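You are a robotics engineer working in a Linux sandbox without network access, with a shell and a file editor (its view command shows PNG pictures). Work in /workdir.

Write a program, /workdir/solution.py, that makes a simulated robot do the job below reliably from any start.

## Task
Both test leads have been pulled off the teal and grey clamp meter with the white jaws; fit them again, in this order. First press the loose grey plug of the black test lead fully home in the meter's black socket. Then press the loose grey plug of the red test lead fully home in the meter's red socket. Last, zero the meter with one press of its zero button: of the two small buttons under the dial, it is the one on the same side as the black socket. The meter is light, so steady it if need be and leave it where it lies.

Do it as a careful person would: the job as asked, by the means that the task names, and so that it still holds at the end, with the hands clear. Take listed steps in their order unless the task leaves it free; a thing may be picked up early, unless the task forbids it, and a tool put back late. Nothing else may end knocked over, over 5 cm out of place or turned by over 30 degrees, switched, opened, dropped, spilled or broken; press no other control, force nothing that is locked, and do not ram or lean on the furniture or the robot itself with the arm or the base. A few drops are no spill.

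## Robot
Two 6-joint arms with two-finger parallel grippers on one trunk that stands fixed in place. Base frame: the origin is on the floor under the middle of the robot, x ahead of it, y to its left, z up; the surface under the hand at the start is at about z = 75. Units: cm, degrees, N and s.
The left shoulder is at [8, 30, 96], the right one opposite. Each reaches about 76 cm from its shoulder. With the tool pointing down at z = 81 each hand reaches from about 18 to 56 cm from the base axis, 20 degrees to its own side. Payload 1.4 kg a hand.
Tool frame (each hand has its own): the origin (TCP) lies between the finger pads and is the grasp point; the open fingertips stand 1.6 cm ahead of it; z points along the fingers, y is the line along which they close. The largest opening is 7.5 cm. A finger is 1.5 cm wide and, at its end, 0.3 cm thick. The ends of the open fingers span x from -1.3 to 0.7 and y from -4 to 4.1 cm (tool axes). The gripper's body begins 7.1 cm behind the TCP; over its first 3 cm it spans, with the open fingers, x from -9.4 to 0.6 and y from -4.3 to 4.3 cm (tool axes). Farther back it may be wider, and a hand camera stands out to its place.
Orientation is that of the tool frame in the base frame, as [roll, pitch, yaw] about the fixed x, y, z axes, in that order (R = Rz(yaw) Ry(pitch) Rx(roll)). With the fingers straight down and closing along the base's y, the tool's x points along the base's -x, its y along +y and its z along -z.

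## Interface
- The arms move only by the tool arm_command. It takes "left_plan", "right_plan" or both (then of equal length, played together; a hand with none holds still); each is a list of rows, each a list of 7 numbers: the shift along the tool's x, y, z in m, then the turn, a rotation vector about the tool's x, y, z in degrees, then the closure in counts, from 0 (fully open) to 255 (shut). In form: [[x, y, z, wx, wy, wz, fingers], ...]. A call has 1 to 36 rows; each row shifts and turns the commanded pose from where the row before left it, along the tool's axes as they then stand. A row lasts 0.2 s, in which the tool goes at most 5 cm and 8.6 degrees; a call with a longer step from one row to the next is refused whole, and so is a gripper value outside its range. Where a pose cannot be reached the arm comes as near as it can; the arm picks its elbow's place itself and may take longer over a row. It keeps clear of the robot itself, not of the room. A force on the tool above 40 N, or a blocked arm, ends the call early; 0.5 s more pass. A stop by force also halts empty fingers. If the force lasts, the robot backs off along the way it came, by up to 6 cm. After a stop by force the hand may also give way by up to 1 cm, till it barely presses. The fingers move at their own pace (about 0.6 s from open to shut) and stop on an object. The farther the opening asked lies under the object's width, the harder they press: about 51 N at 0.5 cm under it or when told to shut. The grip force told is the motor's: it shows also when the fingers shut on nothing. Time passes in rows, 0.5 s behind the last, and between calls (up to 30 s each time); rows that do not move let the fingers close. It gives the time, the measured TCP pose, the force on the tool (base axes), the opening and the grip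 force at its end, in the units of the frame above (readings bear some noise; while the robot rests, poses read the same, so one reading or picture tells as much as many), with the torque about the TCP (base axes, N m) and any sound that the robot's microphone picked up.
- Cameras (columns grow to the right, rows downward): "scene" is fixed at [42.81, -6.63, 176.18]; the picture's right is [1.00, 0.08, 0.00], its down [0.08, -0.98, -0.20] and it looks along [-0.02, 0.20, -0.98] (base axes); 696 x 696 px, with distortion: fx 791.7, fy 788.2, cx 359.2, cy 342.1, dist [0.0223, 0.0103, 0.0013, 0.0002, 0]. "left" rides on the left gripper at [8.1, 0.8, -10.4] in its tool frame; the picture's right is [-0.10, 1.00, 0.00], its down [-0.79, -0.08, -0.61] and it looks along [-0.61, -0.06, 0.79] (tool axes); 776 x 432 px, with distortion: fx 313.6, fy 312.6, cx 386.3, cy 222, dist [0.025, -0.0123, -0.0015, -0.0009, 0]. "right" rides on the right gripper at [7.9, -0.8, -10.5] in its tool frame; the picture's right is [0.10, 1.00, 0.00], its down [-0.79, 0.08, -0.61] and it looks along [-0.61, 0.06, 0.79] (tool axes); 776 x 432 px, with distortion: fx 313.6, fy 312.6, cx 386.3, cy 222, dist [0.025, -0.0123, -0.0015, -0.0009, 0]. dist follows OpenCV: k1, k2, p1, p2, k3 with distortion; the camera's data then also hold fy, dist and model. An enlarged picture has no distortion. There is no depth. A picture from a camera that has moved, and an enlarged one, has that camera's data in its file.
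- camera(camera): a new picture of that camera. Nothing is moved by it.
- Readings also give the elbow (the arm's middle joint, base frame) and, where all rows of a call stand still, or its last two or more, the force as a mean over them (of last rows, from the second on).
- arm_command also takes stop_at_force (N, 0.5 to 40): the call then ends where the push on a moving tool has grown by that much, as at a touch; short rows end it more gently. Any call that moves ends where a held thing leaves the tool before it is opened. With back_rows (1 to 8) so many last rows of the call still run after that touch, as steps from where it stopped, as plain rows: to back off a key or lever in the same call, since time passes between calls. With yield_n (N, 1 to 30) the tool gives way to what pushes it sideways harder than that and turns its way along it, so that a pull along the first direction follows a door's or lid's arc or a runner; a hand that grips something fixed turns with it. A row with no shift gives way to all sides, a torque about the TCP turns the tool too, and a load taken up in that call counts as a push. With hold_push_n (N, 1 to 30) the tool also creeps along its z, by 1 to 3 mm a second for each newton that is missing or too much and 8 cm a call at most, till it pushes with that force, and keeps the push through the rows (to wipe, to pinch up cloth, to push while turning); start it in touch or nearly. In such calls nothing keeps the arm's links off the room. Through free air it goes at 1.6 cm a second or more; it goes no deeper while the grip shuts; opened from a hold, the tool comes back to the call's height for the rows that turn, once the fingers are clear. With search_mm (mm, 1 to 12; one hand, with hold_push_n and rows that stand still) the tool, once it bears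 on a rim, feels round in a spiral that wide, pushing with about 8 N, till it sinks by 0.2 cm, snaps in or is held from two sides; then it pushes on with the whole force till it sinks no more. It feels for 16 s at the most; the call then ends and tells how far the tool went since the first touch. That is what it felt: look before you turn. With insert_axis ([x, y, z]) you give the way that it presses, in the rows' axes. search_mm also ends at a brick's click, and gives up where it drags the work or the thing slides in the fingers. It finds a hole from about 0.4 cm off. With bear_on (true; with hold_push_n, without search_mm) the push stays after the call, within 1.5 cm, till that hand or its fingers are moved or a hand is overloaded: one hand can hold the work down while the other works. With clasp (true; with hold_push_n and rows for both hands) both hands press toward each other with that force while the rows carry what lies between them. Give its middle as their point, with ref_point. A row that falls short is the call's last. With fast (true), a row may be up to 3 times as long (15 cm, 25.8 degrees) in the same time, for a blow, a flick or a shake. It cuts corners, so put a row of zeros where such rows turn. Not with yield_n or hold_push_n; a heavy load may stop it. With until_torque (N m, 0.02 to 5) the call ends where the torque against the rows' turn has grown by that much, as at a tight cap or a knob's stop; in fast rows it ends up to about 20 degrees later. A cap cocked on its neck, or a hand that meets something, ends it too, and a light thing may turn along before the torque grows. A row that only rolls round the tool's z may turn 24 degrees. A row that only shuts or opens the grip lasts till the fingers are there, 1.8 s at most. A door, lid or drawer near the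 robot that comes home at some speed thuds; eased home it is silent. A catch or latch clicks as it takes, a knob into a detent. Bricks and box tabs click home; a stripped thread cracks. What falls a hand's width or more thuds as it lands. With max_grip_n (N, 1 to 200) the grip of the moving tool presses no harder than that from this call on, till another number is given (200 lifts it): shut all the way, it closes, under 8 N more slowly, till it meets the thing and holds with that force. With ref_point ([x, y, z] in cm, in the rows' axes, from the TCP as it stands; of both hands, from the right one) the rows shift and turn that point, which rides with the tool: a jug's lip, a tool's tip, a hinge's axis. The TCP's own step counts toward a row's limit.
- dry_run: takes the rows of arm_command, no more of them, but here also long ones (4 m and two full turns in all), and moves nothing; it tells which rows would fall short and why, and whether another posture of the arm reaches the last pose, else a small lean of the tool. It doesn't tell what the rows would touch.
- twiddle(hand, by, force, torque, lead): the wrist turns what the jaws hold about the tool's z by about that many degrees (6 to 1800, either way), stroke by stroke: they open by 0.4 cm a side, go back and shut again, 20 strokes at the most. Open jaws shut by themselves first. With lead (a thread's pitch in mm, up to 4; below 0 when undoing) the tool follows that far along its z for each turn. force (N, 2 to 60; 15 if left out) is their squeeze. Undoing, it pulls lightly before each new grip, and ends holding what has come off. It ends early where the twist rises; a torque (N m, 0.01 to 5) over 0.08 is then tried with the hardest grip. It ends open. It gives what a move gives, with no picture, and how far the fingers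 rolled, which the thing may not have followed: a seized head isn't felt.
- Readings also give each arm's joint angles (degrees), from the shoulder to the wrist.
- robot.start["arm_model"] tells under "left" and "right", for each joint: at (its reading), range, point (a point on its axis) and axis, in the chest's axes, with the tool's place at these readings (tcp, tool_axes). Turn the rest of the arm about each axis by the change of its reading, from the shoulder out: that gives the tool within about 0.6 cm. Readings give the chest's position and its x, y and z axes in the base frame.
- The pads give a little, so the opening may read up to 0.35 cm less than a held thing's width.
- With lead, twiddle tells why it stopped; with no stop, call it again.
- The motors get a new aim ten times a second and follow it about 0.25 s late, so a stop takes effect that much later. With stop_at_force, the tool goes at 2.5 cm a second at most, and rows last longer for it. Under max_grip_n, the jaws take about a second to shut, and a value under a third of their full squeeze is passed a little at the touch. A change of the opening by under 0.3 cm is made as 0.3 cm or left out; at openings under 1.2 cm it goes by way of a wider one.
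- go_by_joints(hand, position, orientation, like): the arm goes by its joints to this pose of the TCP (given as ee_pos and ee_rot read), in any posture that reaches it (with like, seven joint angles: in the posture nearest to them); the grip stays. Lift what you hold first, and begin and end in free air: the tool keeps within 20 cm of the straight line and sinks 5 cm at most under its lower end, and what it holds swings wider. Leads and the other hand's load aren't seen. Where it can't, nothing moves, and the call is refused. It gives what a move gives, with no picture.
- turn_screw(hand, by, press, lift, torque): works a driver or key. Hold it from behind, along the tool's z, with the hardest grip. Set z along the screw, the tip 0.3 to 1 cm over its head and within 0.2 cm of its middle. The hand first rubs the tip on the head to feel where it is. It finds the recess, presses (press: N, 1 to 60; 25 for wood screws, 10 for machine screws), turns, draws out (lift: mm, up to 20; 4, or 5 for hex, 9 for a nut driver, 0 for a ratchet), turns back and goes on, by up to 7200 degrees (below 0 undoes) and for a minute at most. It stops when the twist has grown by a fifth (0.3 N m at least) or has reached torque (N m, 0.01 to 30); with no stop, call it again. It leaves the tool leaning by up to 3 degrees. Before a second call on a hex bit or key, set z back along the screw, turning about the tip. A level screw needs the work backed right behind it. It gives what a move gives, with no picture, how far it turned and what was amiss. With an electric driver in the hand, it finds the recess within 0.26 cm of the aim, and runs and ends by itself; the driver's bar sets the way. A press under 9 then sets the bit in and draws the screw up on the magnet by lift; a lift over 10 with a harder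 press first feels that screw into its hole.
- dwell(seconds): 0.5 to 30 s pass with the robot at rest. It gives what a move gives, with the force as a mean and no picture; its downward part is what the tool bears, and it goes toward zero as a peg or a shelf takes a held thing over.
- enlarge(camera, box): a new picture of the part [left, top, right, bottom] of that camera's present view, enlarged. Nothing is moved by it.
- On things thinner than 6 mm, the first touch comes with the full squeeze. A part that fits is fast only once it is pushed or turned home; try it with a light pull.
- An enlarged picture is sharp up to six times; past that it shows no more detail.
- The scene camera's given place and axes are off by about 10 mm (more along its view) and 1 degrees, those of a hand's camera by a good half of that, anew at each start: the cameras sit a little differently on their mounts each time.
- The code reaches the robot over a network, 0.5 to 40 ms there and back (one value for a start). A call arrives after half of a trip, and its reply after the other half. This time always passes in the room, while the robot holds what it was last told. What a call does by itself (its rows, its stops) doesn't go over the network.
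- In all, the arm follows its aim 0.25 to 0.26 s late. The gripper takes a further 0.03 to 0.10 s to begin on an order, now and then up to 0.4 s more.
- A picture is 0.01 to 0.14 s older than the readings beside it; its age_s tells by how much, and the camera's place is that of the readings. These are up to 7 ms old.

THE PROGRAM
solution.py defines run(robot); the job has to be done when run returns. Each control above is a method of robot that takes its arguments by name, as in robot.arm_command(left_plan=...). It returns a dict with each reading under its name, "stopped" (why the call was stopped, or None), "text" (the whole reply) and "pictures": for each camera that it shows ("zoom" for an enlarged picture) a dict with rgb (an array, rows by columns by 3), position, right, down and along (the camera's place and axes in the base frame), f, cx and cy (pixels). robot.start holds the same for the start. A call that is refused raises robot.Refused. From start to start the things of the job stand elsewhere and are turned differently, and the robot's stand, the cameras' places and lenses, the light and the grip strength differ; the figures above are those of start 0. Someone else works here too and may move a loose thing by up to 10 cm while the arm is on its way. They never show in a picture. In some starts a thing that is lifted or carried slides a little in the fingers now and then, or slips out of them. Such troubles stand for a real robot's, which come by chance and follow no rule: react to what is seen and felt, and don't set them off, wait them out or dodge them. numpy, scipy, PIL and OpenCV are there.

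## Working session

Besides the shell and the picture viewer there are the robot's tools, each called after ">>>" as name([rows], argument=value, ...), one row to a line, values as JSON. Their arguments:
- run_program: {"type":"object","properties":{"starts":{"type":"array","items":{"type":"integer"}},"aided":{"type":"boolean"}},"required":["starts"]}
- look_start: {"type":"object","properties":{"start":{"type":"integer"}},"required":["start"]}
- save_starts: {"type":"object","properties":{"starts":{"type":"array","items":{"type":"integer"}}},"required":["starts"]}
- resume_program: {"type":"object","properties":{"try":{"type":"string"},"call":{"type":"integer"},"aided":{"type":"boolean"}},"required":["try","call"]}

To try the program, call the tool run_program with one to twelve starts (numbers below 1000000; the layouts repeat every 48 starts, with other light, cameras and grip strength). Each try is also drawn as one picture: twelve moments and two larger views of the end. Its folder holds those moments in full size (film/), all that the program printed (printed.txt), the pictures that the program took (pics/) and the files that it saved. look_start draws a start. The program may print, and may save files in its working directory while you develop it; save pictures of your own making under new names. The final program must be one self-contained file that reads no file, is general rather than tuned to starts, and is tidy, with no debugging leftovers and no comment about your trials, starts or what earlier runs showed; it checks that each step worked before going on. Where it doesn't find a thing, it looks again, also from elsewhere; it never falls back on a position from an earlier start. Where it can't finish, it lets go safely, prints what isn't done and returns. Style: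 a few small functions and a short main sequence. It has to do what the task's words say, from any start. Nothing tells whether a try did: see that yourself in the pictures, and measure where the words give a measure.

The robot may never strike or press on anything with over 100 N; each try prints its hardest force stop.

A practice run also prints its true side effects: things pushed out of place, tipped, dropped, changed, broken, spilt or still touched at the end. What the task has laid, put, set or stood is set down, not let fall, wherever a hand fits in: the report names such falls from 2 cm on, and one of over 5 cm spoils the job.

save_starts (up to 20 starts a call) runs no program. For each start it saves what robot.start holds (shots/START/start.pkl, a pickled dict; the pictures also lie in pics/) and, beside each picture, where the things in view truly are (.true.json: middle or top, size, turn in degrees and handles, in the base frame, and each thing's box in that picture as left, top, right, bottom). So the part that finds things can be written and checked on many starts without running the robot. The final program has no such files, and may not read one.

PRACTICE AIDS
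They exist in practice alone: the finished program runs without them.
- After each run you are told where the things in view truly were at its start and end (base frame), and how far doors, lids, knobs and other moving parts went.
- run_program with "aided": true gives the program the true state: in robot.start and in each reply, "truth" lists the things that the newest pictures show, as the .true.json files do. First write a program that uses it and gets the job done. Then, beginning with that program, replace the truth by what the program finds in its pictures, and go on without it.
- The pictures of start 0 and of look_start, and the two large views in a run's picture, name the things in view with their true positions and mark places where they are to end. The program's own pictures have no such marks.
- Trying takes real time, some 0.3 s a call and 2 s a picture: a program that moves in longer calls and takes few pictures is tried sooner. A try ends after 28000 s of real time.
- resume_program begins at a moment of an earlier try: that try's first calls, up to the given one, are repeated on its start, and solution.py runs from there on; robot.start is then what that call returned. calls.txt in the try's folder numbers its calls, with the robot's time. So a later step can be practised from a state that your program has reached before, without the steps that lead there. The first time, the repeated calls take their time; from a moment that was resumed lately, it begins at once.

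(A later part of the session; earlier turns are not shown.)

```bash
cd /workdir; cat dev/p5_plan.py
```

```text
# ---------------------------------------------------------------- room for the hands

HOPELESS = 100.0


def bench_top(height=TABLE):
    return [(np.eye(4), (-100, -200, 0), (200, 200, height), 0)]


def meter_solids(meter):
    """The case, the jaws, the trigger and the dial."""
    return [(meter, (-1.8, -2.5, -2.6), (13.8, 2.5, -0.5), 0.5), (meter, (14, -1.9, -1.8), (21.4, 1.9, -1.3), 0.5),
            (meter, (8.5, 0, -3), (15, 5, -0.5), 0), (meter, (5, -1.5, 0), (8, 1.5, 0.6), 0)]


def plug_solids(colour, plug):
    height, tail_height, _, length = PLUG_SIZES[colour]
    return [(plug, (0, 0, 0.3), (0, 0, height - 0.4), 0.55), (plug, (0, 0, tail_height), (length + 2, 0, tail_height), 0.45)]


def underside(colour, plug):
    return apply(plug, PLUGS[colour]["barrel"])[..., 2].min(-1)


def fingers(T, gap):
    """Points on the fingers of a tool at T, as balls."""
    ends = [np.linspace(part[:4], part[4:], 4).reshape(-1, 2, 2, 3) for part in finger_parts(gap).values()]
    return balls(apply(T, np.vstack([np.linspace(end[:, 0], end[:, 1], 4).reshape(-1, 3) for end in ends])))


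def hand(T, gap):
    """Balls that fill the rest of the hand: the fingers' carriages, the body, the motor and the camera."""
    parts = np.vstack([grid((-3.4, -0.8), (-gap / 2 - 0.8, gap / 2 + 0.8), (-4.8,), (1.5,)).T, grid((-7.2, -4.4, -1.6), (-2.3, 2.3), (-9.3,), (2.8,)).T,
                       [(-4.4, 0, -13.5, 4), (3.5, 0, -12, 1.5), (8.4, 0, -11.2, 2.2)]])
    return balls(apply(T, parts[:, :3]), parts[:, 3])


def limb(side, T, gap):
    """Balls that fill the hand and the arm."""
    elbow, bend, wrist = np.moveaxis(skeleton(side, joints_of(side, T)), -2, 0)
    middles = np.stack([wrist, *np.linspace(bend, elbow, 5), *np.linspace(elbow, SHOULDER[side], 4)[1:3]], -2)
    return np.concatenate([hand(T, gap), balls(middles, (6, 6, 4.5, 4.5, 5.5, 6.5, 6, 5))], -2)


def shortfall(have, want):
    """A cost that grows from 0, at what is wanted, to hopeless where nothing is left."""
    return HOPELESS * (have <= 0) + 10 * ramp(have, want, 0) ** 2


def awkwardness(side, poses, gap, solids, room):
    """How near tool poses, and the way down to them, bring the arm to its limits and the hand to solids."""
    cost = shortfall(np.minimum(leeway(side, poses), leeway(side, shifted(poses, HOVER * Z)) + 3), 14)
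    ok = cost < HOPELESS
    if ok.any():
        cost[ok] += shortfall(clearance(fingers(poses[ok], gap), solids), room) + shortfall(clearance(hand(poses[ok], gap), solids), 1.2)
    return cost


def discomfort(poses):
    """A hand that leans far sees the bench poorly."""
    return ((np.degrees(np.arcsin(np.clip(-poses[..., 2, 0], -1, 1))) - 12) / 18) ** 2


def cheapest(costs, *stacks):
    best = np.unravel_index(costs.argmin(), costs.shape)
    return costs[best], *(np.broadcast_to(stack, (*costs.shape, 4, 4))[best] for stack in stacks)


def first_clear(costs, rooms, clear, *stacks):
    """The cheapest choice for two arms that passes the test; those like one that fails, or with no more room, cost more."""
    costs = costs + np.zeros_like(rooms)
    for _ in range(30):
        cost, *choice = cheapest(costs, *stacks)
        if cost >= HOPELESS or clear is None or clear(*choice):
            return cost, *choice
        failed = costs.argmin()
        costs += 3 * (rooms < rooms.flat[failed] + 0.7) + 3 * (norm((stacks[-1] - choice[-1])[..., :3, 3], axis=-1) < 0.01)
    return HOPELESS, *choice


# ---------------------------------------------------------------- leads

class Lead(NamedTuple):
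    """In the meter's frame: where a lead stays put and where it heads for, its length up to there if pinned, and the turn that straightens it."""
    anchor: np.ndarray
    course: np.ndarray
    free: float
    ease: float


def read_lead(view, colour, plug, meter):
    """A lead counts as pinned if it heads into the meter or goes out of sight at its edge, and does not show on its face."""
    points, shows = trace_lead(view, colour, plug)
    points, plug = apply(inv(meter), points) * [1, 1, 0] - 1.55 * Z, inv(meter) @ plug
    onward = points + (points - points[np.maximum(np.arange(len(points)) - 3, 0)])
    gaps, gaps_onward = (clearance(balls(course[:, None]), meter_solids(np.eye(4))) for course in (points, onward))
    lengths, first = LEAD_STEP * np.arange(len(points)), np.append(gaps[:-1] < 0.5, True).argmax()
    spare, there = lengths - norm(points - SOCKETS[colour], axis=1), slice(first, first + 10)
    lost = gaps_onward[first] < -0.6 or ((shows < 0.25) & (gaps < 0.3))[there].any() or gaps[-1] < 1.3 and first + 4 > len(points)
    pinned = lost and ((shows > 0.5) & (gaps < -0.9))[there].sum() < 4 and spare[first] < 22
    last = first if pinned else np.append(spare[:-1] > 12, True).argmax()
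    chords = np.unwrap([bearing(plug[:3, 0]), *bearing(points[:last + 1] - plug[:3, 3]), bearing(points[last] - SOCKETS[colour])], period=360)
    course = points[last] + 8 * pinned * unit(plug[:3, 3] - points[last]) * [1, 1, 0]
    return Lead(points[last], course, lengths[last] if pinned else np.inf, chords[-1] - chords[0])


def first_lift(plug, lead):
    """Up, and toward the lead; no farther than a short, pinned lead allows."""
    return min(3.2, 0.5 + 0.3 * lead.free) * Z + 1.2 * plug[:3, 0] * [1, 1, 0]


def lacking(colour, lead):
    """By how much a pinned lead is too short for its plug to be brought to the socket."""
    return norm((lead.anchor - SOCKETS[colour])[:2]) + 12 - lead.free


def lead_costs(colour, lead, seats):
    """For plugs seated in these ways, how near tail and lead will pass to what has to stay clear."""
    _, tail_height, _, length = PLUG_SIZES[colour]
    tails, share = apply(seats, block(np.linspace(1, length, 5), (0,), (tail_height,))), np.linspace(0, 1, 30)[:, None]
    ends = tails[:, -1:]
    curves = (1 - share) ** 2 * ends + 2 * share * (1 - share) * (ends + 8 * seats[:, None, :3, 0]) + share ** 2 * lead.course
    trails = np.concatenate([tails, curves], 1)
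    keep_clear = [(curves, SOCKETS[colour]), (trails, ZERO)] + [(trails, SOCKETS["red"])] * (colour == "black")
    return 5 * ramp(seats[:, 0, 0], 0.1, 0.9) + sum(shortfall(norm((points - place)[..., :2], axis=-1).min(1) + 0.1, 3.2) for points, place in keep_clear)


# ---------------------------------------------------------------- choosing grasps

class Grasp(NamedTuple):
    """The tool's pose in the plug's frame as the fingers begin to shut and once they have, and what follows on the grasp."""
    cost: float
    side: str
    opening: float
    tool: np.ndarray
    shut: np.ndarray
    way: np.ndarray
    sequel: str


SEATS = {colour: frame(place + SEATED * Z, spin(np.arange(0, 360, 6), Z)) for colour, place in SOCKETS.items()}


def barrel_grasps(colour):
    """The tool in the plug's frame, with its pads on both sides of the barrel."""
    flip, tilt = grid((0, 180), range(0, 46, 5))
    poses, lowest = tool((0, 0, 0), flip, tilt), {"black": 0.9, "red": 0.38}[colour] + 0.44 * np.sin(np.radians(tilt))
    return shifted(poses, lowest[:, None] * Z - apply(poses, (0.25, 0, 1.45)))


def rod_grasps(plug, rod):
    """The tool in the plug's frame, from about above, with its pads on both sides of a round part that lies along the rod's x."""
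    up = (plug @ rod)[2, :3]
    roll, flip, tilt = grid(range(-30, 31, 10), (0, 180), range(-10, 41, 10))
    poses = tool((0, 0, 0), flip, tilt)
    poses = shifted(poses, (0.4 * abs(np.sin(np.radians(tilt))) - 0.25)[:, None] * Z - apply(poses, np.outer(0.2 + 0.1 * np.sign(tilt), X)[:, None] + 1.45 * Z)[:, 0])
    return rod @ frame(R=spin(roll - np.degrees(np.arctan2(up[1], up[2])), X)) @ poses


def seat_reach(bench, side, poses):
    return awkwardness(side, bench.meter @ poses, 1.7, bench_top(bench.meter[2, 3] - 3.1) + meter_solids(bench.meter), 0.3) + 2 * discomfort(bench.meter @ poses)


def crowding(colour, poses, seats, others):
    """How near the fingers at these poses, and the tails of plugs in these seats, come to other solids."""
    tails = balls(apply(seats, np.outer(range(1, 7), X) + PLUG_SIZES[colour][1] * Z), 0.5)
    return shortfall(clearance(fingers(poses, 1.4), others) - 0.4, 0.6) + shortfall(clearance(tails, others), 1)


def hindrance(bench):
    """For each way to turn the black plug in its socket, how much harder that makes it to seat the red one."""
    seats, total = SEATS["red"][::2], 0
    for tools in np.split(barrel_grasps("red"), 2):
        poses = seats @ tools[1::2, None]
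        costs = np.min([seat_reach(bench, side, poses) for side in SHOULDER], 0) + 5 * ramp(seats[:, 0, 0], 0.1, 0.9)
        total += np.array([(costs + crowding("red", poses, seats, plug_solids("black", black))).min().clip(0, 30) / 2 for black in SEATS["black"]])
    return total - total.min()


def seat_costs(bench, side, colour, helds, lead, straight=None):
    """The costs of all ways to turn plugs held like this over their socket; straight is the hand's heading for a straight lead."""
    seats = SEATS[colour]
    poses = seats @ inv(helds)[:, None]
    cost = seat_reach(bench, side, poses) + lead_costs(colour, lead, seats) + bench.doubt(colour + " seat", seats)
    for other, seat in bench.seated.items():
        cost += crowding(colour, poses, seats, plug_solids(other, seat))
    bend = (bearing(lead.course - SOCKETS[colour]) - bearing(seats[:, :3, 0]) + 180) % 360 - 180
    looped = 0 if straight is None else abs(straight[:, None] - heading_of(bench.meter @ poses) - bend) > 180
    return cost + 5 * (bend / 150) ** 2 + 3 * looped + bench.hindrance, seats


def choose_meeting(bench, giver, colour, held, lead, clear=None):
    """Where to hold up a plug by its tail for the other hand: the cost, the plug's pose, and that hand's grasp."""
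    taker, takes, holder = OTHER[giver], barrel_grasps(colour), inv(held)
    take_costs = (seat_costs(bench, taker, colour, inv(takes), lead)[0].min(1) + shortfall(apart(hand(takes, 2.2), hand(holder, 0.7)), 1.5)
                  + shortfall(np.minimum(*(apart(fingers(takes, gap), fingers(holder, 1.2)) for gap in (1, 2.2))) - 0.35, 0.8))
    x, y, yaw, roll, pitch = grid((30, 37), (-12, 0, 12), range(0, 360, 15), range(-75, 76, 15), (-30, -15, 0, 15))
    plugs = frame(np.column_stack([x, y, np.full_like(x, TABLE + 14)]), spin(yaw, Z) @ spin(pitch, Y) @ spin(roll, X))
    span = apply(bench.meter, lead.anchor) - plugs[:, :3, 3]
    base = shortfall(leeway(giver, plugs @ holder), 25) + norm(span, axis=1) / 12 + (angle(span, plugs[:, :3, 0]) / 120) ** 2 + bench.doubt("meeting", plugs)
    options = []
    for k in np.argsort(take_costs)[:6]:
        cost = base + take_costs[k] + sum(shortfall(leeway(taker, plugs @ frame(height * Z) @ takes[k]), 25) for height in (0, 8)) / 2
        best = np.argsort(cost)[:150]
        limbs = limb(giver, plugs[best] @ holder, 0.7), limb(taker, plugs[best] @ takes[k], 2.2)
        ways_in = limb(taker, shifted(plugs[best] @ frame(8 * Z) @ takes[k], (5 * np.sign(SHOULDER[taker][1]) * Y + Z) * np.arange(3)[:, None, None]), 2.2)
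        room = np.min([apart(limbs[0][:, -8:], limbs[1]), apart(limbs[0], limbs[1][:, -8:]), apart(limbs[0], ways_in).min(0) - 3], 0)
        cost = cost[best] + shortfall(room, 7) + sum(shortfall(clearance(part, bench_top()) - 3, 5) for part in limbs)
        options.append((cost, room, plugs[best], takes[k, None]))
    costs, rooms, plugs, takes = map(np.array, zip(*options))
    return first_clear(costs, rooms, clear, plugs, takes)


def direct_grasps(bench, side, colour, plug, lead, solids):
    """Grasps by the barrel, from which the plug can be seated; the closing pads may set a leaning plug straighter."""
    shuts, pivot = barrel_grasps(colour), 0.4 * PLUG_SIZES[colour][0] * Z
    later = seat_costs(bench, side, colour, inv(shuts), lead, heading_of(plug @ shuts) + lead.ease)[0].min(1)
    for roll in (0, 10, 20, 28):
        righting, opening = frame(pivot, spin(-np.sign(plug[2, 1]) * roll, X)) @ frame(-pivot), 2.6 + roll / 40
        poses = plug @ righting @ shuts
        costs = awkwardness(side, poses, opening, solids + bench_top(underside(colour, plug)), 0.35) + discomfort(poses) / 2 + roll / 4
        for cost, after, shut in zip(costs, later, shuts):
            yield Grasp(cost + min(after, 45), side, opening, righting @ shut, shut, -righting[:3, 2], "seat" if after < 45 else "lay down")


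def indirect_grasps(bench, side, colour, plug, lead, solids):
    """Grasps by the tail, for handing the plug over, and across the barrel, for laying it down elsewhere."""
    height, tail_height, neck, _ = PLUG_SIZES[colour]
    for rod, opening in (frame((neck + 0.9, 0, tail_height)), 1.9), (frame(0.5 * height * Z, spin(-90, Y)), 2.4):
        tools = rod_grasps(plug, rod)
        costs = awkwardness(side, plug @ tools, opening, solids + bench_top(underside(colour, plug) - 0.2), 0.4) + discomfort(plug @ tools) / 2
        costs += shortfall(clearance(fingers(tools, opening), plug_solids(colour, np.eye(4))), 0.35)
        for k in np.argsort(costs)[:8]:
            after = 12 + choose_meeting(bench, side, colour, inv(tools[k]), lead)[0] if rod[0, 3] and costs[k] < HOPELESS else 50
            way = inv(plug)[:3, :3] @ (tools[k][:3, 1] @ plug[2, :3] * (plug @ tools[k])[:3, 1] - Z)
            yield Grasp(costs[k] + min(after, 50), side, opening, tools[k], tools[k], unit(way), "hand over" if after < 50 else "lay down")


def grasps(bench, sides, colour, plug, lead, solids):
    """The ways to take a plug, best first."""
    found = []
    for kind in (direct_grasps, indirect_grasps):
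        if all(grasp.cost > 18 for grasp in found):
            found += [grasp._replace(cost=grasp.cost + bench.doubt(colour + side, grasp.tool))
                      for side in sides for grasp in kind(bench, side, colour, plug, lead, solids) if grasp.cost < HOPELESS]
    return sorted(found, key=lambda grasp: grasp.cost)


def hold_costs(bench, side, lead):
    """The costs and the poses, in the meter's frame, of grips across the meter's case or its jaws."""
    x, flip, tilt = grid((0, 2, 4, 6, 16.8), (0, 180), range(0, 41, 8))
    holds = tool(np.column_stack([x, 0 * x, -1.9 - 0.3 * (x > 15)]), flip, tilt) @ frame(0.4 * X - TIP)
    cost = awkwardness(side, bench.meter @ holds, 7.5, bench_top() + meter_solids(bench.meter) + bench.seated_solids(), 0.6)
    return cost + abs(x - lead.anchor[0]) / 3 + discomfort(bench.meter @ holds) + bench.doubt("hold", holds), holds


def choose_pull(bench, side, colour, held, plug, lead, clear=None):
    """For drawing a pinned lead out: the other hand's grip on the meter, this hand's pose meanwhile, and its shift."""
    end, anchor = apply(plug, PLUGS[colour]["lead"][:32].mean(0)), apply(bench.meter, lead.anchor)
    heading, tilt, roll = grid(heading_of(plug @ inv(held)) + np.arange(-60, 61, 20), range(0, 46, 15), range(-45, 46, 15))
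    waits = tool((0, 0, 0), heading, tilt, roll)
    waits = shifted(waits, end - apply(waits @ held @ inv(plug), end))
    wait_costs = awkwardness(side, waits, 1, bench_top() + meter_solids(bench.meter) + bench.seated_solids(), 1.5) + degrees_between(waits, plug @ inv(held)) / 30
    wait_costs += shortfall(underside(colour, waits @ held) - TABLE + 0.5, 1.5)
    veer, rise = grid(range(-75, 76, 25), (20, 35, 55))
    shifts = anchor + spin(bearing(end - anchor) + veer, Z) @ spin(rise, -Y) @ X * (lead.free + lacking(colour, lead) + 5) - end
    ends = shifted(waits[:, None], shifts)
    pull_costs = wait_costs[:, None] + shortfall(leeway(side, ends), 14) + abs(veer) / 25 + rise / 20 + shortfall(30 - abs(ends[..., 1, 3]), 8)
    costs, holds = hold_costs(bench, OTHER[side], lead)
    best, limbs = np.argsort(costs)[:20], (limb(side, waits[:, None], 1), limb(side, ends, 1))
    helpers = limb(OTHER[side], shifted(bench.meter @ holds[best, None], np.outer((0, HOVER), Z)), 7.5)
    rooms = np.array([np.minimum(apart(limbs[0], np.vstack(helper)), apart(limbs[1], helper[0])) for helper in helpers])
    return first_clear(costs[best, None, None] + pull_costs + shortfall(rooms + 2, 9), rooms, clear, holds[best, None, None], waits[:, None], frame(shifts))


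def choose_puller(bench, colour, plug, lead):
    """The side that should take a plug with a pinned lead, so that the other can steady the meter."""
    def cost(side):
        ways = grasps(bench, [side], colour, plug, lead, meter_solids(bench.meter) + bench.seated_solids())
        return ways[0].cost + choose_pull(bench, side, colour, inv(ways[0].shut), shifted(plug, first_lift(plug, lead)), lead)[0] if ways else np.inf
    return min(SHOULDER, key=cost)


def choose_rest(bench, arm, lead):
    """The tool's pose for standing its plug on a bare spot nearby, as upright as it can and handy for a new grasp."""
    here, anchor, takes = arm.pose @ arm.held, apply(bench.meter, lead.anchor), barrel_grasps(arm.colour)
    spots = bench.spots[np.argsort(norm(bench.spots - here[:3, 3], axis=1))[:80:2], None]
    poses = tool(spots, *grid(heading_of(arm.pose) + np.arange(-90, 91, 30), range(-15, 46, 10), range(-45, 46, 15))).reshape(-1, 4, 4)
    lowest = np.minimum(apply(poses @ arm.held, THE_PLUG[arm.colour].corners)[..., 2].min(-1), apply(poses, TIP)[..., 2] - 0.5)
    poses = shifted(poses, (TABLE + 1.5 - lowest)[..., None] * Z)
    plugs = poses @ arm.held
    cost = (angle(plugs[:, :3, 2], Z) / 6 + norm((plugs - here)[:, :2, 3], axis=1) / 4 + degrees_between(plugs, here) / 40 + bench.doubt("rest", poses)
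            + 5 * np.maximum(norm(plugs[:, :3, 3] - anchor, axis=1) - lead.free - 2, 0))
    best = np.argsort(cost + shortfall(leeway(arm.side, poses), 14))[:400]
    later = np.min([shortfall(leeway(side, plugs[best, None] @ takes) - 6, 14) + seat_costs(bench, side, arm.colour, inv(takes), lead)[0].min(1)
                    for side in SHOULDER], (0, 2))
    return cheapest(cost[best] + later.clip(0, 20) / 2 + awkwardness(arm.side, poses[best], 2, bench_top() + meter_solids(bench.meter), 1.5), poses[best])[1]


def choose_press(bench, side):
    """Cost and tool pose, in the meter's frame, of the best way to put the shut fingertips on the zero button."""
    aside = (0, 0.45, -0.3)[sum(name == "press" for name, _ in bench.failed) % 3]
    presses = tool(ZERO + aside * Y, *grid(range(0, 360, 10), range(15, 51, 5))) @ frame(-TIP)
    solids = bench_top(bench.meter[2, 3] - 3.1) + meter_solids(bench.meter)[1:] + bench.seated_solids()
    return cheapest(awkwardness(side, bench.meter @ presses, 0, solids, 1.3) + discomfort(bench.meter @ presses) + bench.doubt("press", presses), presses)
```

```bash
cd /workdir; cat dev/p6_job.py
```

```text
# ---------------------------------------------------------------- looking and reaching

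class Bench:
    """The cameras, the arms, and what is known of the meter, has been done, is being tried, and has failed."""

    def __init__(self, robot):
        self.link = Link(robot)
        self.scene, self.arms = Camera(self.link, "scene"), {side: Arm(self.link, side) for side in SHOULDER}
        self.meter = self.spots = self.lead = self.hindrance = None
        self.seated, self.zeroed, self.trying, self.failed = {}, False, {}, []

    def doubt(self, what, poses):
        """A cost on poses like those that have failed."""
        return sum(5 * ramp(degrees_between(poses, T), 45, 0) for name, T in self.failed if name == what)

    def seated_parts(self):
        return [apply(seat, part) for colour, seat in self.seated.items() for part in PLUGS[colour].values()]

    def seated_solids(self):
        return [solid for colour, seat in self.seated.items() for solid in plug_solids(colour, self.meter @ seat)]

    def use(self, side):
        self.arms[OTHER[side]].park()
        return self.arms[side]

    def rehearse(self, *moves):
        """Whether the robot can take its arms, one after the other, along these paths."""
        paths = {side: [arm.aim] for side, arm in self.arms.items()}
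        for arm, path in moves:
            paths[arm.side] += list(path[np.linspace(0, len(path) - 1, min(len(path), 11)).astype(int)])
            paths[OTHER[arm.side]] += paths[OTHER[arm.side]][-1:] * min(len(path), 11)
        left, right = (arm.plan(paths[side][1:]) for side, arm in self.arms.items())
        return "short by" not in self.link.call("dry_run", **left, **right)["text"]

    def on_ray(self, pose, height):
        """The scene camera tells distances poorly, so a pose is moved along its ray to a known height."""
        eye = self.scene.told[:3, 3]
        return frame(eye + (pose[:3, 3] - eye) * (height - eye[2]) / (pose[2, 3] - eye[2]), pose[:3, :3])

    def find(self, thing, covers=()):
        """Search with the scene camera, then with the camera of each hand."""
        pose = self.scene.hunt(thing, (31, 55), (-24, 0, 24), 12, covers)
        if pose is not None and thing is THE_METER:
            return self.on_ray(pose, thing.height)
        if pose is not None:
            on_meter = clearance(balls(self.on_ray(pose, TABLE + 1.5)[None, :3, 3]), meter_solids(self.meter)[:1]) < -0.3
            return self.on_ray(pose, TABLE + 3.1 * on_meter + pose[2, 3] - underside(thing.name, pose))
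        for arm in self.arms.values():
            if pose is None:
                arm.travel(tool((30, 24 * arm.outward, 98), -45 * arm.outward, 5))
                pose = arm.hunt(thing, (24, 40, 56), np.array([-8, 8, 24]) * arm.outward, 8, covers)
                arm.park()
        return need(pose, f"the {thing.name} {'' if thing is THE_METER else 'plug '}is not to be seen")

    def survey(self):
        """With the hands clear, find the meter and see which plugs sit in it."""
        for arm in self.arms.values():
            if not arm.calibrated:
                arm.calibrate()
            arm.park()
        meter = None if self.meter is None else self.scene.recognise(THE_METER, self.meter, 4.5)
        self.meter = self.find(THE_METER) if meter is None else self.on_ray(meter, THE_METER.height)
        if "pop" in self.link.sounds and self.seated:
            for colour in [colour for colour in self.seated if not self.shows_seated(colour)] or list(self.seated)[-1:]:
                del self.seated[colour]
        self.link.sounds = ""

    def shows_seated(self, colour):
        seat = self.meter @ self.seated[colour]
        plug = self.scene.follow(THE_PLUG[colour], seat)
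        return plug is not None and norm((self.on_ray(plug, seat[2, 3]) - seat)[:3, 3]) < 0.5

    def find_plug(self, colour):
        plug = self.find(THE_PLUG[colour], [apply(self.meter, part) for part in self.seated_parts()])
        self.spots = bare_spots(self.scene.look(block((22, 62), (-32, 32), (TABLE,)), 0))
        self.lead = read_lead(self.scene.look(plug[None, :3, 3], 24), colour, plug, self.meter)
        self.hindrance = hindrance(self) if colour == "black" else 0
        return plug, self.lead


def check_hold(arm):
    """Make sure that the plug is still in the fingers, and see whether it has shifted there since it was taken."""
    need(arm.gap > 0.25, "the plug has left the fingers")
    model, guess, taken = plug_model(arm.colour, shaded=True), arm.pose @ arm.held, arm.pose @ arm.taken
    view = arm.look(apply(guess, THE_PLUG[arm.colour].corners), 1.0)
    pose, share, count = best_fit(view, model, [guess], (0.3, 0.2, 0.1, 0.05, 0.03), slack=(0.08, 0.05, 0.08, 0.6, 0.8, 2), prior=taken)
    if share < 0.7 or norm((pose - taken)[:3, 3]) > 0.25:
        starts = pose @ frame(0.4 * np.array([0 * X, X, -X, Z, -Z]))
        other = best_fit(view, model, starts, (0.4, 0.3, 0.2, 0.1, 0.05, 0.03), slack=(0.4, 0.1, 0.4, 2, 4, 5), prior=taken)
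        if other[1] > 0.6 and other[1] * other[2] > 1.15 * share * count:
            pose, share, count = other
            arm.taken = inv(arm.pose) @ pose
    if share > 0.5:
        arm.held = inv(arm.pose) @ pose


class Target:
    """A thing that one hand's camera keeps in sight; riders are parts that go with it and hide some of it."""

    def __init__(self, arm, thing, guess, riders=(), turns=()):
        self.arm, self.thing, self.pose, self.riders, self.keeps_twist = arm, thing, guess, riders, False
        pose = arm.recognise(thing, guess, 6, self.load(), riders, turns)
        if pose is None and thing is THE_METER:
            arm.rise(HOVER)
            pose = arm.hunt(thing, guess[0, 3] + np.array([-6, 6]), guess[1, 3] + np.array([-6, 6]), 6, self.load(), riders)
        self.update(pose)

    def load(self):
        return [apply(self.arm.pose @ self.arm.held, part) for part in PLUGS[self.arm.colour].values()] if self.arm.colour else []

    def update(self, pose):
        need(pose, f"the {'meter' if self.thing is THE_METER else 'plug'} is not where it was")
        self.pose = pose @ frame(R=spin(self.keeps_twist * bearing(pose[:3, :3].T @ self.pose[:3, 0]), Z))

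    def follow(self):
        if self.arm.colour:
            check_hold(self.arm)
        self.update(self.arm.follow(self.thing, self.pose, self.load(), self.riders))


def close_in(target, place, way, stages, beyond=0.0, sound="no sound"):
    """Bring the tool along way to place(), both in the target's frame, correcting by sight at each stage's distance to its tolerance;
    stop early at the sound."""
    arm, settled = target.arm, False
    for distance, tolerance in stages:
        for attempt in range(10):
            goal, direction = target.pose @ frame(-distance * way) @ place(), target.pose[:3, :3] @ way
            miss = apply(goal, TIP) - apply(arm.pose, TIP)
            ahead, aside, askew = miss @ direction, norm(np.cross(miss, direction)), degrees_between(goal, arm.pose)
            need(askew < 40, "the target has turned")
            settled = settled and ahead > -0.2 - distance / 4 and aside < 0.6 and askew < 4 + attempt / 2
            if settled and ahead < 0.4 and aside < tolerance * (1 + attempt / 8):
                break
            if settled:
                arm.nudge(miss - min(ahead, 0) * direction)
            else:
                arm.settle(shifted(goal, min(distance - 1.8, 0) * direction), direction)
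            if sound in arm.link.sounds:
                return
            settled = True
            target.follow()
        else:
            raise Trouble("the hand does not come to its place")
    end = apply(goal, TIP) + (distance + beyond) * direction
    for _ in range(2):
        if (end - apply(arm.pose, TIP)) @ direction > 0.2 + beyond and sound not in arm.link.sounds:
            arm.nudge(end - apply(arm.pose, TIP), 0.3)


# ---------------------------------------------------------------- the steps of the job

def reach_for(bench, colour, plug, lead):
    """Bring a hand over the plug, choosing the grasp anew from what its camera shows."""
    sides = [choose_puller(bench, colour, plug, lead)] if lacking(colour, lead) > 0 else list(SHOULDER)
    pose, arm = plug, None

    def effort(grasp):
        return grasp.cost + (degrees_between(pose @ grasp.tool, arm.pose) / 50 if arm is bench.arms[grasp.side] else 4)

    for _ in range(4):
        solids = [(shifted(T, (pose - plug)[:3, 3]), *size) for T, *size in meter_solids(bench.meter) + bench.seated_solids()]
        grasp = need(min(grasps(bench, sides, colour, pose, lead, solids), key=effort, default=None), "no hand can take the plug")
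        if arm is not bench.arms[grasp.side]:
            arm = bench.use(grasp.side)
            pose = frame(plug[:3, 3] + arm.drift, pose[:3, :3])
        elif degrees_between(pose @ grasp.tool, arm.pose) < 25:
            return target, grasp
        arm.opening, bench.trying = grasp.opening, {colour + grasp.side: grasp.tool}
        arm.travel(pose @ frame(-HOVER * grasp.way) @ grasp.tool)
        target = Target(arm, THE_PLUG[colour], pose, turns=RESTING)
        pose, arm.drift = target.pose, np.clip((target.pose - plug)[:3, 3], -4, 4)
    raise Trouble("the plug looks different from every side")


def take(target, grasp, distance):
    """Close in on a plug and shut the fingers on it."""
    arm, by_barrel = target.arm, grasp.sequel == "seat"
    arm.opening, target.keeps_twist = grasp.opening, by_barrel
    close_in(target, lambda: grasp.tool, grasp.way, [(distance, 0.15)], 0 if by_barrel else 0.2)
    planned = inv(grasp.shut)
    seen = planned @ grasp.tool @ inv(arm.pose) @ target.pose
    arm.grip(0)
    for _ in range(2):
        if by_barrel and arm.gap > 1.1:
            arm.grip(arm.gap + 0.5)
            arm.grip(0)
    need(0.8 < arm.gap < 1.15 if by_barrel else 0.3 < arm.gap < 1.6, "the fingers did not shut on the plug alone")
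    pitch = spin(turn_of(seen[:3, :3] @ planned[:3, :3].T)[1], Y)
    arm.held = arm.taken = frame(planned[:3, 3] + (seen - planned)[:3, 3] * [1, 0, 1], pitch @ planned[:3, :3])
    arm.colour = target.thing.name


def draw_lead(bench, arm, plug, lead):
    """Draw more of a pinned lead out from under the meter, while the other hand steadies the meter."""
    helper, drift = bench.arms[OTHER[arm.side]], (arm.aim @ arm.held - plug)[:3, 3]
    helper.opening = 7.5

    def clear(hold, wait, shift):
        wait, hold = shifted(wait, drift), bench.meter @ hold
        hold = shifted(hold, 2 * unit((wait - hold)[:3, 3]))
        return bench.rehearse((arm, wait[None]), (helper, route(helper.side, helper.aim, shifted(hold, HOVER * Z))),
                              (helper, hold[None]), (arm, between(wait, shift @ wait, np.linspace(0, 1, 5))))

    cost, hold, wait, shift = choose_pull(bench, arm.side, arm.colour, arm.held, plug, lead, clear)
    need(cost < HOPELESS, "the other hand has no room to steady the meter")
    bench.trying["hold"] = hold
    arm.play(steps(arm.aim, shifted(wait, drift), 1.0, 4))
    helper.travel(shifted(bench.meter, helper.drift) @ frame((HOVER + 1) * Z) @ hold)
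    close_in(Target(helper, THE_METER, shifted(bench.meter, helper.drift), bench.seated_parts()), lambda: hold, -Z, [(3.2, 0.25)])
    helper.grip(0)
    need(helper.gap > 3, "the fingers did not shut on the meter")
    arm.slide(shift[:3, 3], 0.7)
    arm.slide(-2 * unit(shift[:3, 3]))
    bench.lead = lead._replace(free=lead.free + lacking(arm.colour, lead))
    helper.release()
    helper.park()


def hand_over(bench, giver, lead):
    """Hold the plug up by its tail, and take it by its barrel with the other hand."""
    taker = bench.arms[OTHER[giver.side]]
    taker.opening = 2.2

    def clear(plug, grasp):
        way_in = route(taker.side, taker.aim, plug @ frame(8 * Z) @ grasp)
        return apart(limb(taker.side, way_in, 2.2), limb(giver.side, plug @ inv(giver.held), 0.7)).min() > 4 and bench.rehearse(
            (giver, route(giver.side, giver.aim, plug @ inv(giver.held))), (taker, way_in), (taker, plug @ frame(np.outer((4, 0, -1), Z)) @ grasp))

    cost, plug, grasp = choose_meeting(bench, giver.side, giver.colour, giver.held, lead, clear)
    need(cost < HOPELESS, "the hands cannot meet")
    bench.trying["meeting"] = plug
    giver.travel(plug @ inv(giver.held), 3.0)
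    check_hold(giver)
    plug = giver.pose @ giver.held
    taker.travel(plug @ frame(8 * Z) @ grasp, 2.5)
    target = Target(taker, THE_PLUG[giver.colour], plug, [apply(inv(giver.held), part) for part in finger_parts(giver.gap).values()])
    taker.drift = np.clip(giver.drift + (target.pose - plug)[:3, 3], -4, 4)
    take(target, Grasp(0, taker.side, 2.2, grasp, grasp, -Z, "seat"), 2.3)
    giver.way, taker.way = giver.pose[:3, 2], None
    giver.release()
    giver.park()
    return taker


def carry(bench, arm, lead, straight):
    """Bring the held plug over its socket, choosing its turn anew from what the camera shows; gives the meter in sight and the seat."""
    meter = None
    for _ in range(4):
        check_hold(arm)
        cost, seat = cheapest(*seat_costs(bench, arm.side, arm.colour, arm.held[None], lead, straight))
        need(cost < HOPELESS, "the socket is out of reach with this grasp")
        over = bench.meter @ seat @ frame(4 * Z) @ inv(arm.held)
        if meter and degrees_between(over, arm.pose) < 25 and norm((over - arm.pose)[:3, 3]) < 5.5:
            return meter, seat
        arm.travel(over, 3.0)
        meter = Target(arm, THE_METER, bench.meter, bench.seated_parts())
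        bench.meter = meter.pose
    raise Trouble("the meter does not stay in its place")


def insert(bench, meter, seat):
    """Line the plug up with its socket and push; True once it has snapped home.
    A plug that misses comes to rest on the face, which shows by how much the camera misjudges its distance."""
    arm, error, bench.link.sounds = meter.arm, np.zeros(3), ""
    for _ in range(4):
        place = shifted(seat, error)
        close_in(meter, lambda: place @ inv(arm.held), -Z, [(1.8, 0.4), (0.65, 0.12)], 0.5, "snap")
        meter.follow()
        base, eye = (inv(meter.pose) @ arm.pose @ arm.held)[:3, 3], (inv(meter.pose) @ arm.fix @ arm.told)[:3, 3]
        if arm.press(arm.held[:3, 3], (8, 14, 18, 22, 26) if norm((base - place[:3, 3])[:2]) < 0.3 else (), "snap"):
            bench.seated[arm.colour], bench.meter = seat, meter.pose
            return True
        error = unit(eye - base) * np.clip(base[2] / unit(eye - base)[2], -0.5, 0.5)
        arm.slide(2 * Z, 0.5)
    bench.failed.append((arm.colour + " seat", seat))
    arm.rise(HOVER)
    return False


def fit_plug(bench, colour):
    plug, lead = bench.find_plug(colour)
    target, grasp = reach_for(bench, colour, plug, lead)
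    take(target, grasp, 2.3)
    arm, lift = target.arm, first_lift(target.pose, lead)
    straight = heading_of(arm.pose)[None] + lead.ease
    arm.slide(lift)
    check_hold(arm)
    if lacking(colour, lead) > 0:
        draw_lead(bench, arm, frame(plug[:3, 3] + lift, (arm.pose @ arm.held)[:3, :3]), lead)
    else:
        arm.slide(1.4 * lift)
    need(grasp.sequel != "lay down", "the plug has to be put down and taken anew")
    if grasp.sequel == "hand over":
        arm, straight = hand_over(bench, arm, lead), None
    bench.meter = shifted(bench.meter, arm.drift)
    need(any(insert(bench, *carry(bench, arm, lead, straight)) for _ in range(2)), "the plug does not snap home")
    arm.release()


def zero_meter(bench):
    arm = bench.use(min(SHOULDER, key=lambda side: choose_press(bench, side)[0]))
    arm.opening, bench.meter = 0, shifted(bench.meter, arm.drift)
    bench.trying["press"] = choose_press(bench, arm.side)[1]
    arm.travel(bench.meter @ frame(HOVER * Z) @ bench.trying["press"])
    meter = Target(arm, THE_METER, bench.meter, bench.seated_parts())
    bench.meter = meter.pose
    cost, press = choose_press(bench, arm.side)
    need(cost < HOPELESS, "the zero button is out of reach")
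    bench.trying["press"] = press
    if degrees_between(meter.pose @ press, arm.pose) > 20:
        arm.travel(meter.pose @ frame(HOVER * Z) @ press)
        meter.follow()
    try:
        close_in(meter, lambda: press, -Z, [(3.5, 0.5), (0.9, 0.12)], 0.3, "click")
        need(arm.press(TIP, (3, 5, 7, 9), "click", lift=3), "the zero button does not click")
    finally:
        bench.zeroed = "click" in bench.link.sounds


def lay_down(bench, arm):
    """Stand the held plug on the bench, lowering it until it is borne."""
    rest, rise = choose_rest(bench, arm, bench.lead), min(4, bench.lead.free / 4) * Z
    bench.failed.append(("rest", rest))
    arm.travel(shifted(rest, rise), 3.0)
    arm.settle(rest, -Z)
    for _ in range(8):
        height = arm.pose[2, 3]
        arm.nudge(-0.6 * Z)
        if height - arm.pose[2, 3] < 0.25:
            return


def let_go(bench):
    """Leave both hands empty and clear of the work."""
    for arm in sorted(bench.arms.values(), key=lambda arm: arm.colour is not None):
        for step in (lambda: arm.colour and arm.gap > 0.25 and lay_down(bench, arm), arm.release, arm.park):
            for _ in range(3):
                try:
                    step()
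                    break
                except Trouble as trouble:
                    print(f"While letting go, {trouble}.")


def still_to_do(bench):
    return [f"fit the {colour} plug" for colour in PLUGS if colour not in bench.seated] + ["zero the meter"] * (not bench.zeroed)


def run(robot):
    bench = Bench(robot)
    for _ in range(14):
        try:
            bench.survey()
            loose = [colour for colour in PLUGS if colour not in bench.seated]
            if loose:
                fit_plug(bench, loose[0])
            elif not bench.zeroed:
                zero_meter(bench)
            else:
                return
        except Trouble as trouble:
            print(f"Starting this step again: {trouble}.")
            bench.failed += bench.trying.items()
        bench.trying = {}
        let_go(bench)
    if still_to_do(bench):
        print("Not done: " + ", ".join(still_to_do(bench)) + ".")
```

```bash
cd /workdir; cat dev/xp.py; cat /tmp/b1.py; cat dev/s.sh dev/lim.sh dev/build.sh; ls runs | tail -40
```

```text
# build an experiment: python3 dev/xp.py RUN CALL bodyfile
import sys,pickle,numpy as np
run,call,body=sys.argv[1],int(sys.argv[2]),sys.argv[3]
L=pickle.load(open(f'/workdir/runs/{run}/log.pkl','rb'))
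mv=[l for l in L if l['tag']=='move' and l['n']<=call][-1]
fits=[f for l in L if l['tag']=='view' and l['n']<=call for f in l['fits'] if f[0]=='meter']
vw=[l for l in L if l['tag']=='view' and l['n']<=call and l['cam']==mv['side']][-1]
src=''.join(open(f'/workdir/dev/{n}').read() for n in ('p1_geom.py','p2_shapes.py','p3_vision.py','p4_arm.py'))
src+=f'''
SIDE={mv['side']!r}; AIM=np.array({mv['aim'].tolist()}); METER_POSE=np.array({fits[-1][1].tolist()}); MOUNT=np.array({(np.linalg.inv(vw['pose'])@vw['fix']@vw['pose']).tolist()}); CAST=np.array({vw['cast'].tolist()})
np.set_printoptions(precision=2,suppress=True,linewidth=200)
def make(robot,opening=0):
    arm=Arm.__new__(Arm); arm.link=Link(robot); arm.side=arm.name=SIDE; arm.opening=opening; arm.mount=MOUNT; arm.aim=AIM; arm.lens=np.eye(4); arm.senses=np.ones(6)
    arm.read(robot.dwell(seconds=0.5)); return arm
def travel_of(robot):
    r=robot.enlarge(camera='scene',box=[300,350,696,696])
    return [(t['name'][6:10],t.get('now')) for t in r.get('truth',[]) if 'now' in t and 'meter' in t['name']]
def tell(arm,tag,extra=''):
    print(tag,'tip',apply(inv(METER_POSE),apply(arm.pose,TIP))-ZERO,'lag',arm.aim[:3,3]-arm.pose[:3,3],'F',np.array(arm.reply[SIDE+'_force']),arm.reply.get('heard'),extra)
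'''+open(body).read()
open('/workdir/solution.py','w').write(src)
def run(robot):
    arm=make(robot); tell(arm,'start')
    for k in range(12):
        arm.play(steps(arm.aim,shifted(arm.aim,-0.3*Z),0.15)); tell(arm,f'down{k}',travel_of(robot) if k>2 else '')
    for k in range(10):
        arm.play(steps(arm.aim,shifted(arm.aim,0.6*Z),0.3)); tell(arm,f'up{k}',travel_of(robot) if k<7 else '')
# summary of a run's log
for d in "$@"; do echo "== $d"; grep -E '^ *[0-9]+ +[0-9.]+ [A-Z]|  text|File|Error' runs/$d/log.txt | grep -v -E 'MOUNT|text stops so far|text stopped in|HEARD snap|REHEARSE True|DONE|INSERT True' | sed 's/  */ /g' | awk '{k=$3$4$5; if(k==p){n++; if(n<2)print}else{n=0;print}; p=k}' | cut -c1-${W:-150} | head -${N:-40}; done
# build with a sim-time limit
cd /workdir; sh dev/build.sh >/dev/null; sed -i "s/globals().get('_LIMIT',[0-9]*)/$1/" solution.py; grep -c "_LIMIT=$1" solution.py
cd /workdir; cat dev/p[1-6]_*.py > /tmp/final.py; if [ "$1" = final ]; then cp /tmp/final.py solution.py; else cat /tmp/final.py dev/hook.py $1 > solution.py; fi; python3 -c "exec(open('solution.py').read())" && wc -l solution.py
011_start13
011_start17
011_start2
011_start22
011_start27
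011_start28
011_start41
011_start44
012_start1
012_start13
012_start4
013_start0
013_start4
014_start0
015_start12
015_start13
015_start2
015_start7
016_start0
017_start0
017_start12
017_start13
017_start2
017_start3
017_start6
017_start7
017_start8
018_start0
018_start1
018_start10
018_start11
018_start14
018_start15
018_start16
018_start17
018_start18
018_start4
018_start5
018_start9
019_start9
```

```bash
cd /workdir; grep -n -B14 'PRESS' runs/018_start11/log.txt | cut -c1-220 | head -90
```

```text
96- 97 166.3  fit left black [57.22 -7.72 80.83] z[-0.06  0.16  0.99] h-10 0.90 69 moved [ 0.01  0.04 -0.02] 0
97- 98 166.3  fit left meter [57.12 -8.8  79.82] z[-0.06  0.15  0.99] h2 0.87 228 moved [-0.07  0.05 -0.08] 0
98- 98 166.3  nudge [-0.18  0.01 -0.32]
99- 99 167.6   move l 2 [56.28 -7.19 82.76] h-12 t40 r-8 lag [-0.18  0.05 -0.44] F [-4.9  3.7 -0.1] gap 0.99 lee18
100-100 167.6  fit left black [56.98 -7.72 80.25] z[-0.05  0.16  0.99] h-10 0.91 69 moved [-0.03 -0.05  0.01] 0
101-101 167.6  fit left meter [57.04 -8.82 79.85] z[-0.06  0.15  0.99] h2 0.86 200 moved [-0.07 -0.02  0.03] 0
102-101 167.6  nudge [ 0.04 -0.18 -0.84]
103-102 169.3   move l 4 [56.24 -7.3  82.45] h-12 t40 r-8 lag [-0.09 -0.02 -0.99] F [-6.2  3.1  2.1] gap 0.99 lee18
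104-103 169.3  fit left black [56.95 -7.76 79.96] z[-0.07  0.16  0.98] h-9 0.76 58 moved [0.02 0.07 0.02] 1
105-104 169.3  fit left meter [57.1  -8.78 79.78] z[-0.06  0.15  0.99] h2 0.84 181 moved [ 0.06  0.03 -0.07] 0
106-105 173.3   move l 14 [56.   -7.18 82.03] h-13 t39 r-8 lag [-4.    2.99 -5.95] F [-3.5  2.   6.8] gap 0.99 lee18
107-106 176.5 STOPPED stopped in row 11 (left hand): the arm was blocked; the commanded pose is now the measured one
108-106 176.5   text stopped in row 11 (left hand): the arm was blocked; the commanded pose is now the measured one
109-107 177.2   move l 1 [56.4  -7.44 82.62] h-13 t40 r-8 lag [-0.16  0.14 -0.17] F [ 1.3 -1.2  0.3] gap 0.99 lee17
110:107 177.2 PRESS False
--
135-126 191.6  fit left meter [57.35 -8.99 79.93] z[-0.06  0.15  0.99] h3 0.90 258 moved [ 0.07 -0.09  0.03] 0
136-126 191.6  nudge [-0.01 -0.29 -1.09]
137-127 193.7   move l 4 [56.04 -7.29 83.39] h-12 t39 r-8 lag [ 0.68 -0.37  0.8 ] F [ 5.1 -4.4 -0.4] gap 0.99 lee17
138-128 193.7  fit left black [56.71 -7.73 80.89] z[-0.04  0.16  0.99] h-10 0.86 65 moved [-0.02  0.05  0.02] 0
139-129 193.7  fit left meter [57.33 -8.9  79.91] z[-0.06  0.15  0.99] h3 0.85 208 moved [-0.02  0.09 -0.02] 0
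140-129 193.7  nudge [ 0.13 -0.12 -1.25]
141-130 195.8   move l 6 [56.22 -7.42 82.76] h-12 t40 r-8 lag [ 0.64 -0.36  0.16] F [-0.9  0.8  1.4] gap 0.99 lee17
142-131 195.8  fit left black [56.93 -7.92 80.22] z[-0.05  0.16  0.99] h-10 0.88 68 moved [ 0.03 -0.05 -0.04] 0
143-132 195.8  fit left meter [57.3  -8.91 79.83] z[-0.06  0.15  0.99] h3 0.88 201 moved [-0.03 -0.   -0.09] 0
144-133 200.1   move l 16 [55.58 -7.19 81.74] h-12 t38 r-8 lag [-3.58  2.89 -5.38] F [ 2.2 -1.8  5.5] gap 0.99 lee18
145-134 203.3 STOPPED stopped in row 11 (left hand): the arm was blocked; the commanded pose is now the measured one
146-134 203.3 HEARD snap
147-134 203.3   text stopped in row 11 (left hand): the arm was blocked; the commanded pose is now the measured one
148-135 204.1   move l 1 [55.97 -7.29 82.54] h-13 t39 r-8 lag [ 0.25 -0.13  0.22] F [-9.7  8.5  0.6] gap 0.99 lee17
149:135 204.1 PRESS True
--
198-177 260.0  fit right red [57.08 -8.86 79.26] z[0.03 0.1  0.99] h-110 0.71 50 moved [-0.03 -0.04  0.01] 1
199-178 260.0  fit right meter [57.02 -7.77 78.22] z[0.04 0.09 1.  ] h3 0.64 171 moved [ 0.03 -0.   -0.01] 0
200-179 260.0  fit right meter [57.03 -7.76 78.2 ] z[0.03 0.09 1.  ] h3 0.69 234 moved [ 0.04  0.01 -0.03] 0
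201-179 260.0  nudge [ 0.01 -0.14 -1.26]
202-180 265.6   move r 6 [57.1  -9.02 80.34] h73 t28 r-1 lag [-0.69  0.29 -0.64] F [-0.9 -0.2  2.1] gap 0.97 lee18
203-181 265.6  fit right red [57.19 -8.88 78.3 ] z[0.03 0.1  0.99] h-110 0.71 49 moved [-0.01 -0.02 -0.03] 0
204-182 265.6  fit right meter [57.05 -7.81 78.14] z[0.03 0.08 1.  ] h3 0.59 143 moved [ 0.02 -0.05 -0.06] 1
205-183 265.6  fit right meter [57.05 -7.81 78.13] z[0.03 0.08 1.  ] h3 0.67 209 moved [ 0.02 -0.05 -0.06] 1
206-184 270.8   move r 9 [57.08 -9.53 80.09] h73 t27 r-0 lag [-2.73 -1.   -3.7 ] F [-4.  -1.   9.5] gap 0.97 lee17
207-185 272.9   move r 8 [56.96 -9.63 79.93] h73 t27 r0 lag [-4.86 -2.1  -6.19] F [ 1.7  0.5 15.3] gap 0.97 lee18
208-186 274.6   move r 6 [56.78 -9.69 79.84] h73 t26 r1 lag [-6.26 -2.86 -7.71] F [ 0.5  0.1 19.5] gap 0.97 lee18
209-187 276.2   move r 5 [56.55 -9.76 79.6 ] h73 t26 r1 lag [-7.66 -3.64 -8.96] F [-3.   0.2 21.2] gap 0.97 lee19
210-188 277.7   move r 5 [56.46 -9.89 79.48] h73 t26 r1 lag [ -9.24  -4.37 -10.19] F [ 1.5  1.  25.8] gap 0.97 lee19
211-189 281.4   move r 16 [57.26 -9.27 80.36] h73 t28 r-1 lag [-0.16  0.25 -0.02] F [5.8 2.6 2.3] gap 0.97 lee16
212:189 281.4 PRESS False
--
245-214 311.3  nudge [-0.22 -0.07 -1.46]
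246-215 316.4   move r 5 [56.87 -9.19 81.17] h72 t28 r0 lag [-0.5   0.49 -0.16] F [0.8 1.2 0.2] gap 0.97 lee17
247-216 316.4  fit right red [56.96 -9.   79.15] z[0.04 0.09 1.  ] h-111 0.71 51 moved [-0.01 -0.06  0.02] 0
248-217 316.4  fit right meter [57.01 -7.7  78.22] z[0.04 0.09 1.  ] h3 0.63 164 moved [ 0.07 -0.02 -0.01] 0
249-218 316.4  fit right meter [57.   -7.7  78.21] z[0.03 0.09 1.  ] h3 0.68 225 moved [ 0.07 -0.02 -0.02] 0
250-218 316.4  nudge [ 0.06 -0.07 -1.03]
251-219 321.4   move r 5 [56.96 -9.22 80.62] h72 t28 r-0 lag [-0.54  0.46 -0.66] F [-2.1 -1.   2.4] gap 0.97 lee18
252-220 321.4  fit right red [57.05 -9.09 78.62] z[0.03 0.09 1.  ] h-111 0.77 56 moved [ 0.   -0.06  0.01] 0
253-221 321.4  fit right meter [57.02 -7.73 78.17] z[0.04 0.08 1.  ] h3 0.60 147 moved [ 0.01 -0.03 -0.03] 0
254-222 321.4  fit right meter [57.03 -7.73 78.16] z[0.04 0.08 1.  ] h3 0.67 212 moved [ 0.02 -0.03 -0.04] 0
255-223 327.7   move r 9 [57.   -9.6  80.35] h72 t28 r0 lag [-2.74 -1.12 -3.66] F [-0.4 -0.1  8.5] gap 0.97 lee17
256-224 329.8 HEARD snap
257-224 329.8   move r 8 [56.85 -9.76 80.13] h72 t27 r1 lag [-4.8  -2.16 -6.08] F [-3.3  0.  14.1] gap 0.97 lee18
258-225 332.1   move r 9 [57.09 -9.48 80.51] h72 t28 r0 lag [-0.13  0.26  0.11] F [-11.9  -3.8   0. ] gap 0.97 lee16
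259:225 332.1 PRESS True
--
305-257 394.9  fit left meter [56.78 -8.64 79.76] z[-0.07  0.14  0.99] h4 0.83 237 moved [-0.1  -0.01 -0.08] 0
306-257 394.9  nudge [-0.11 -0.05 -0.42]
307-258 396.0   move l 2 [59.74 -6.35 82.47] h-28 t47 r-6 lag [ 0.56 -0.17 -0.01] F [ 0.5 -0.7  1.6] gap 0.0 lee19
308-259 396.0  fit left meter [56.72 -8.69 79.74] z[-0.07  0.14  0.99] h4 0.81 229 moved [-0.05 -0.05 -0.02] 0
309-259 396.0  nudge [-0.16 -0.04 -0.2 ]
310-260 397.3   move l 2 [59.47 -6.3  81.9 ] h-28 t47 r-6 lag [ 0.68 -0.25  0.36] F [ 2.6 -0.7  2.2] gap 0.0 lee19
311-261 397.3  fit left meter [56.75 -8.66 79.78] z[-0.08  0.14  0.99] h4 0.80 212 moved [0.03 0.03 0.04] 0
312-261 397.3  nudge [ 0.18 -0.09  0.03]
313-262 398.4   move l 2 [59.51 -6.35 81.87] h-28 t47 r-6 lag [ 0.81 -0.29  0.41] F [-4.   1.9  1.1] gap 0.0 lee19
314-263 398.4  fit left meter [56.75 -8.68 79.75] z[-0.08  0.14  0.99] h4 0.78 208 moved [-0.01 -0.02 -0.03] 0
315-263 398.4  nudge [ 0.19 -0.17 -0.77]
316-264 400.1 HEARD click, click
317-264 400.1   move l 4 [59.89 -6.7  81.57] h-28 t48 r-6 lag [ 0.62 -0.1  -0.08] F [ 3.2 -1.3  2.2] gap 0.0 lee19
318-265 401.4   move l 4 [59.41 -6.6  82.25] h-28 t47 r-6 lag [ 1.04 -0.47  2.65] F [ 9.6 -5.7 -2.7] gap 0.0 lee19
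319:265 401.4 PRESS True
```

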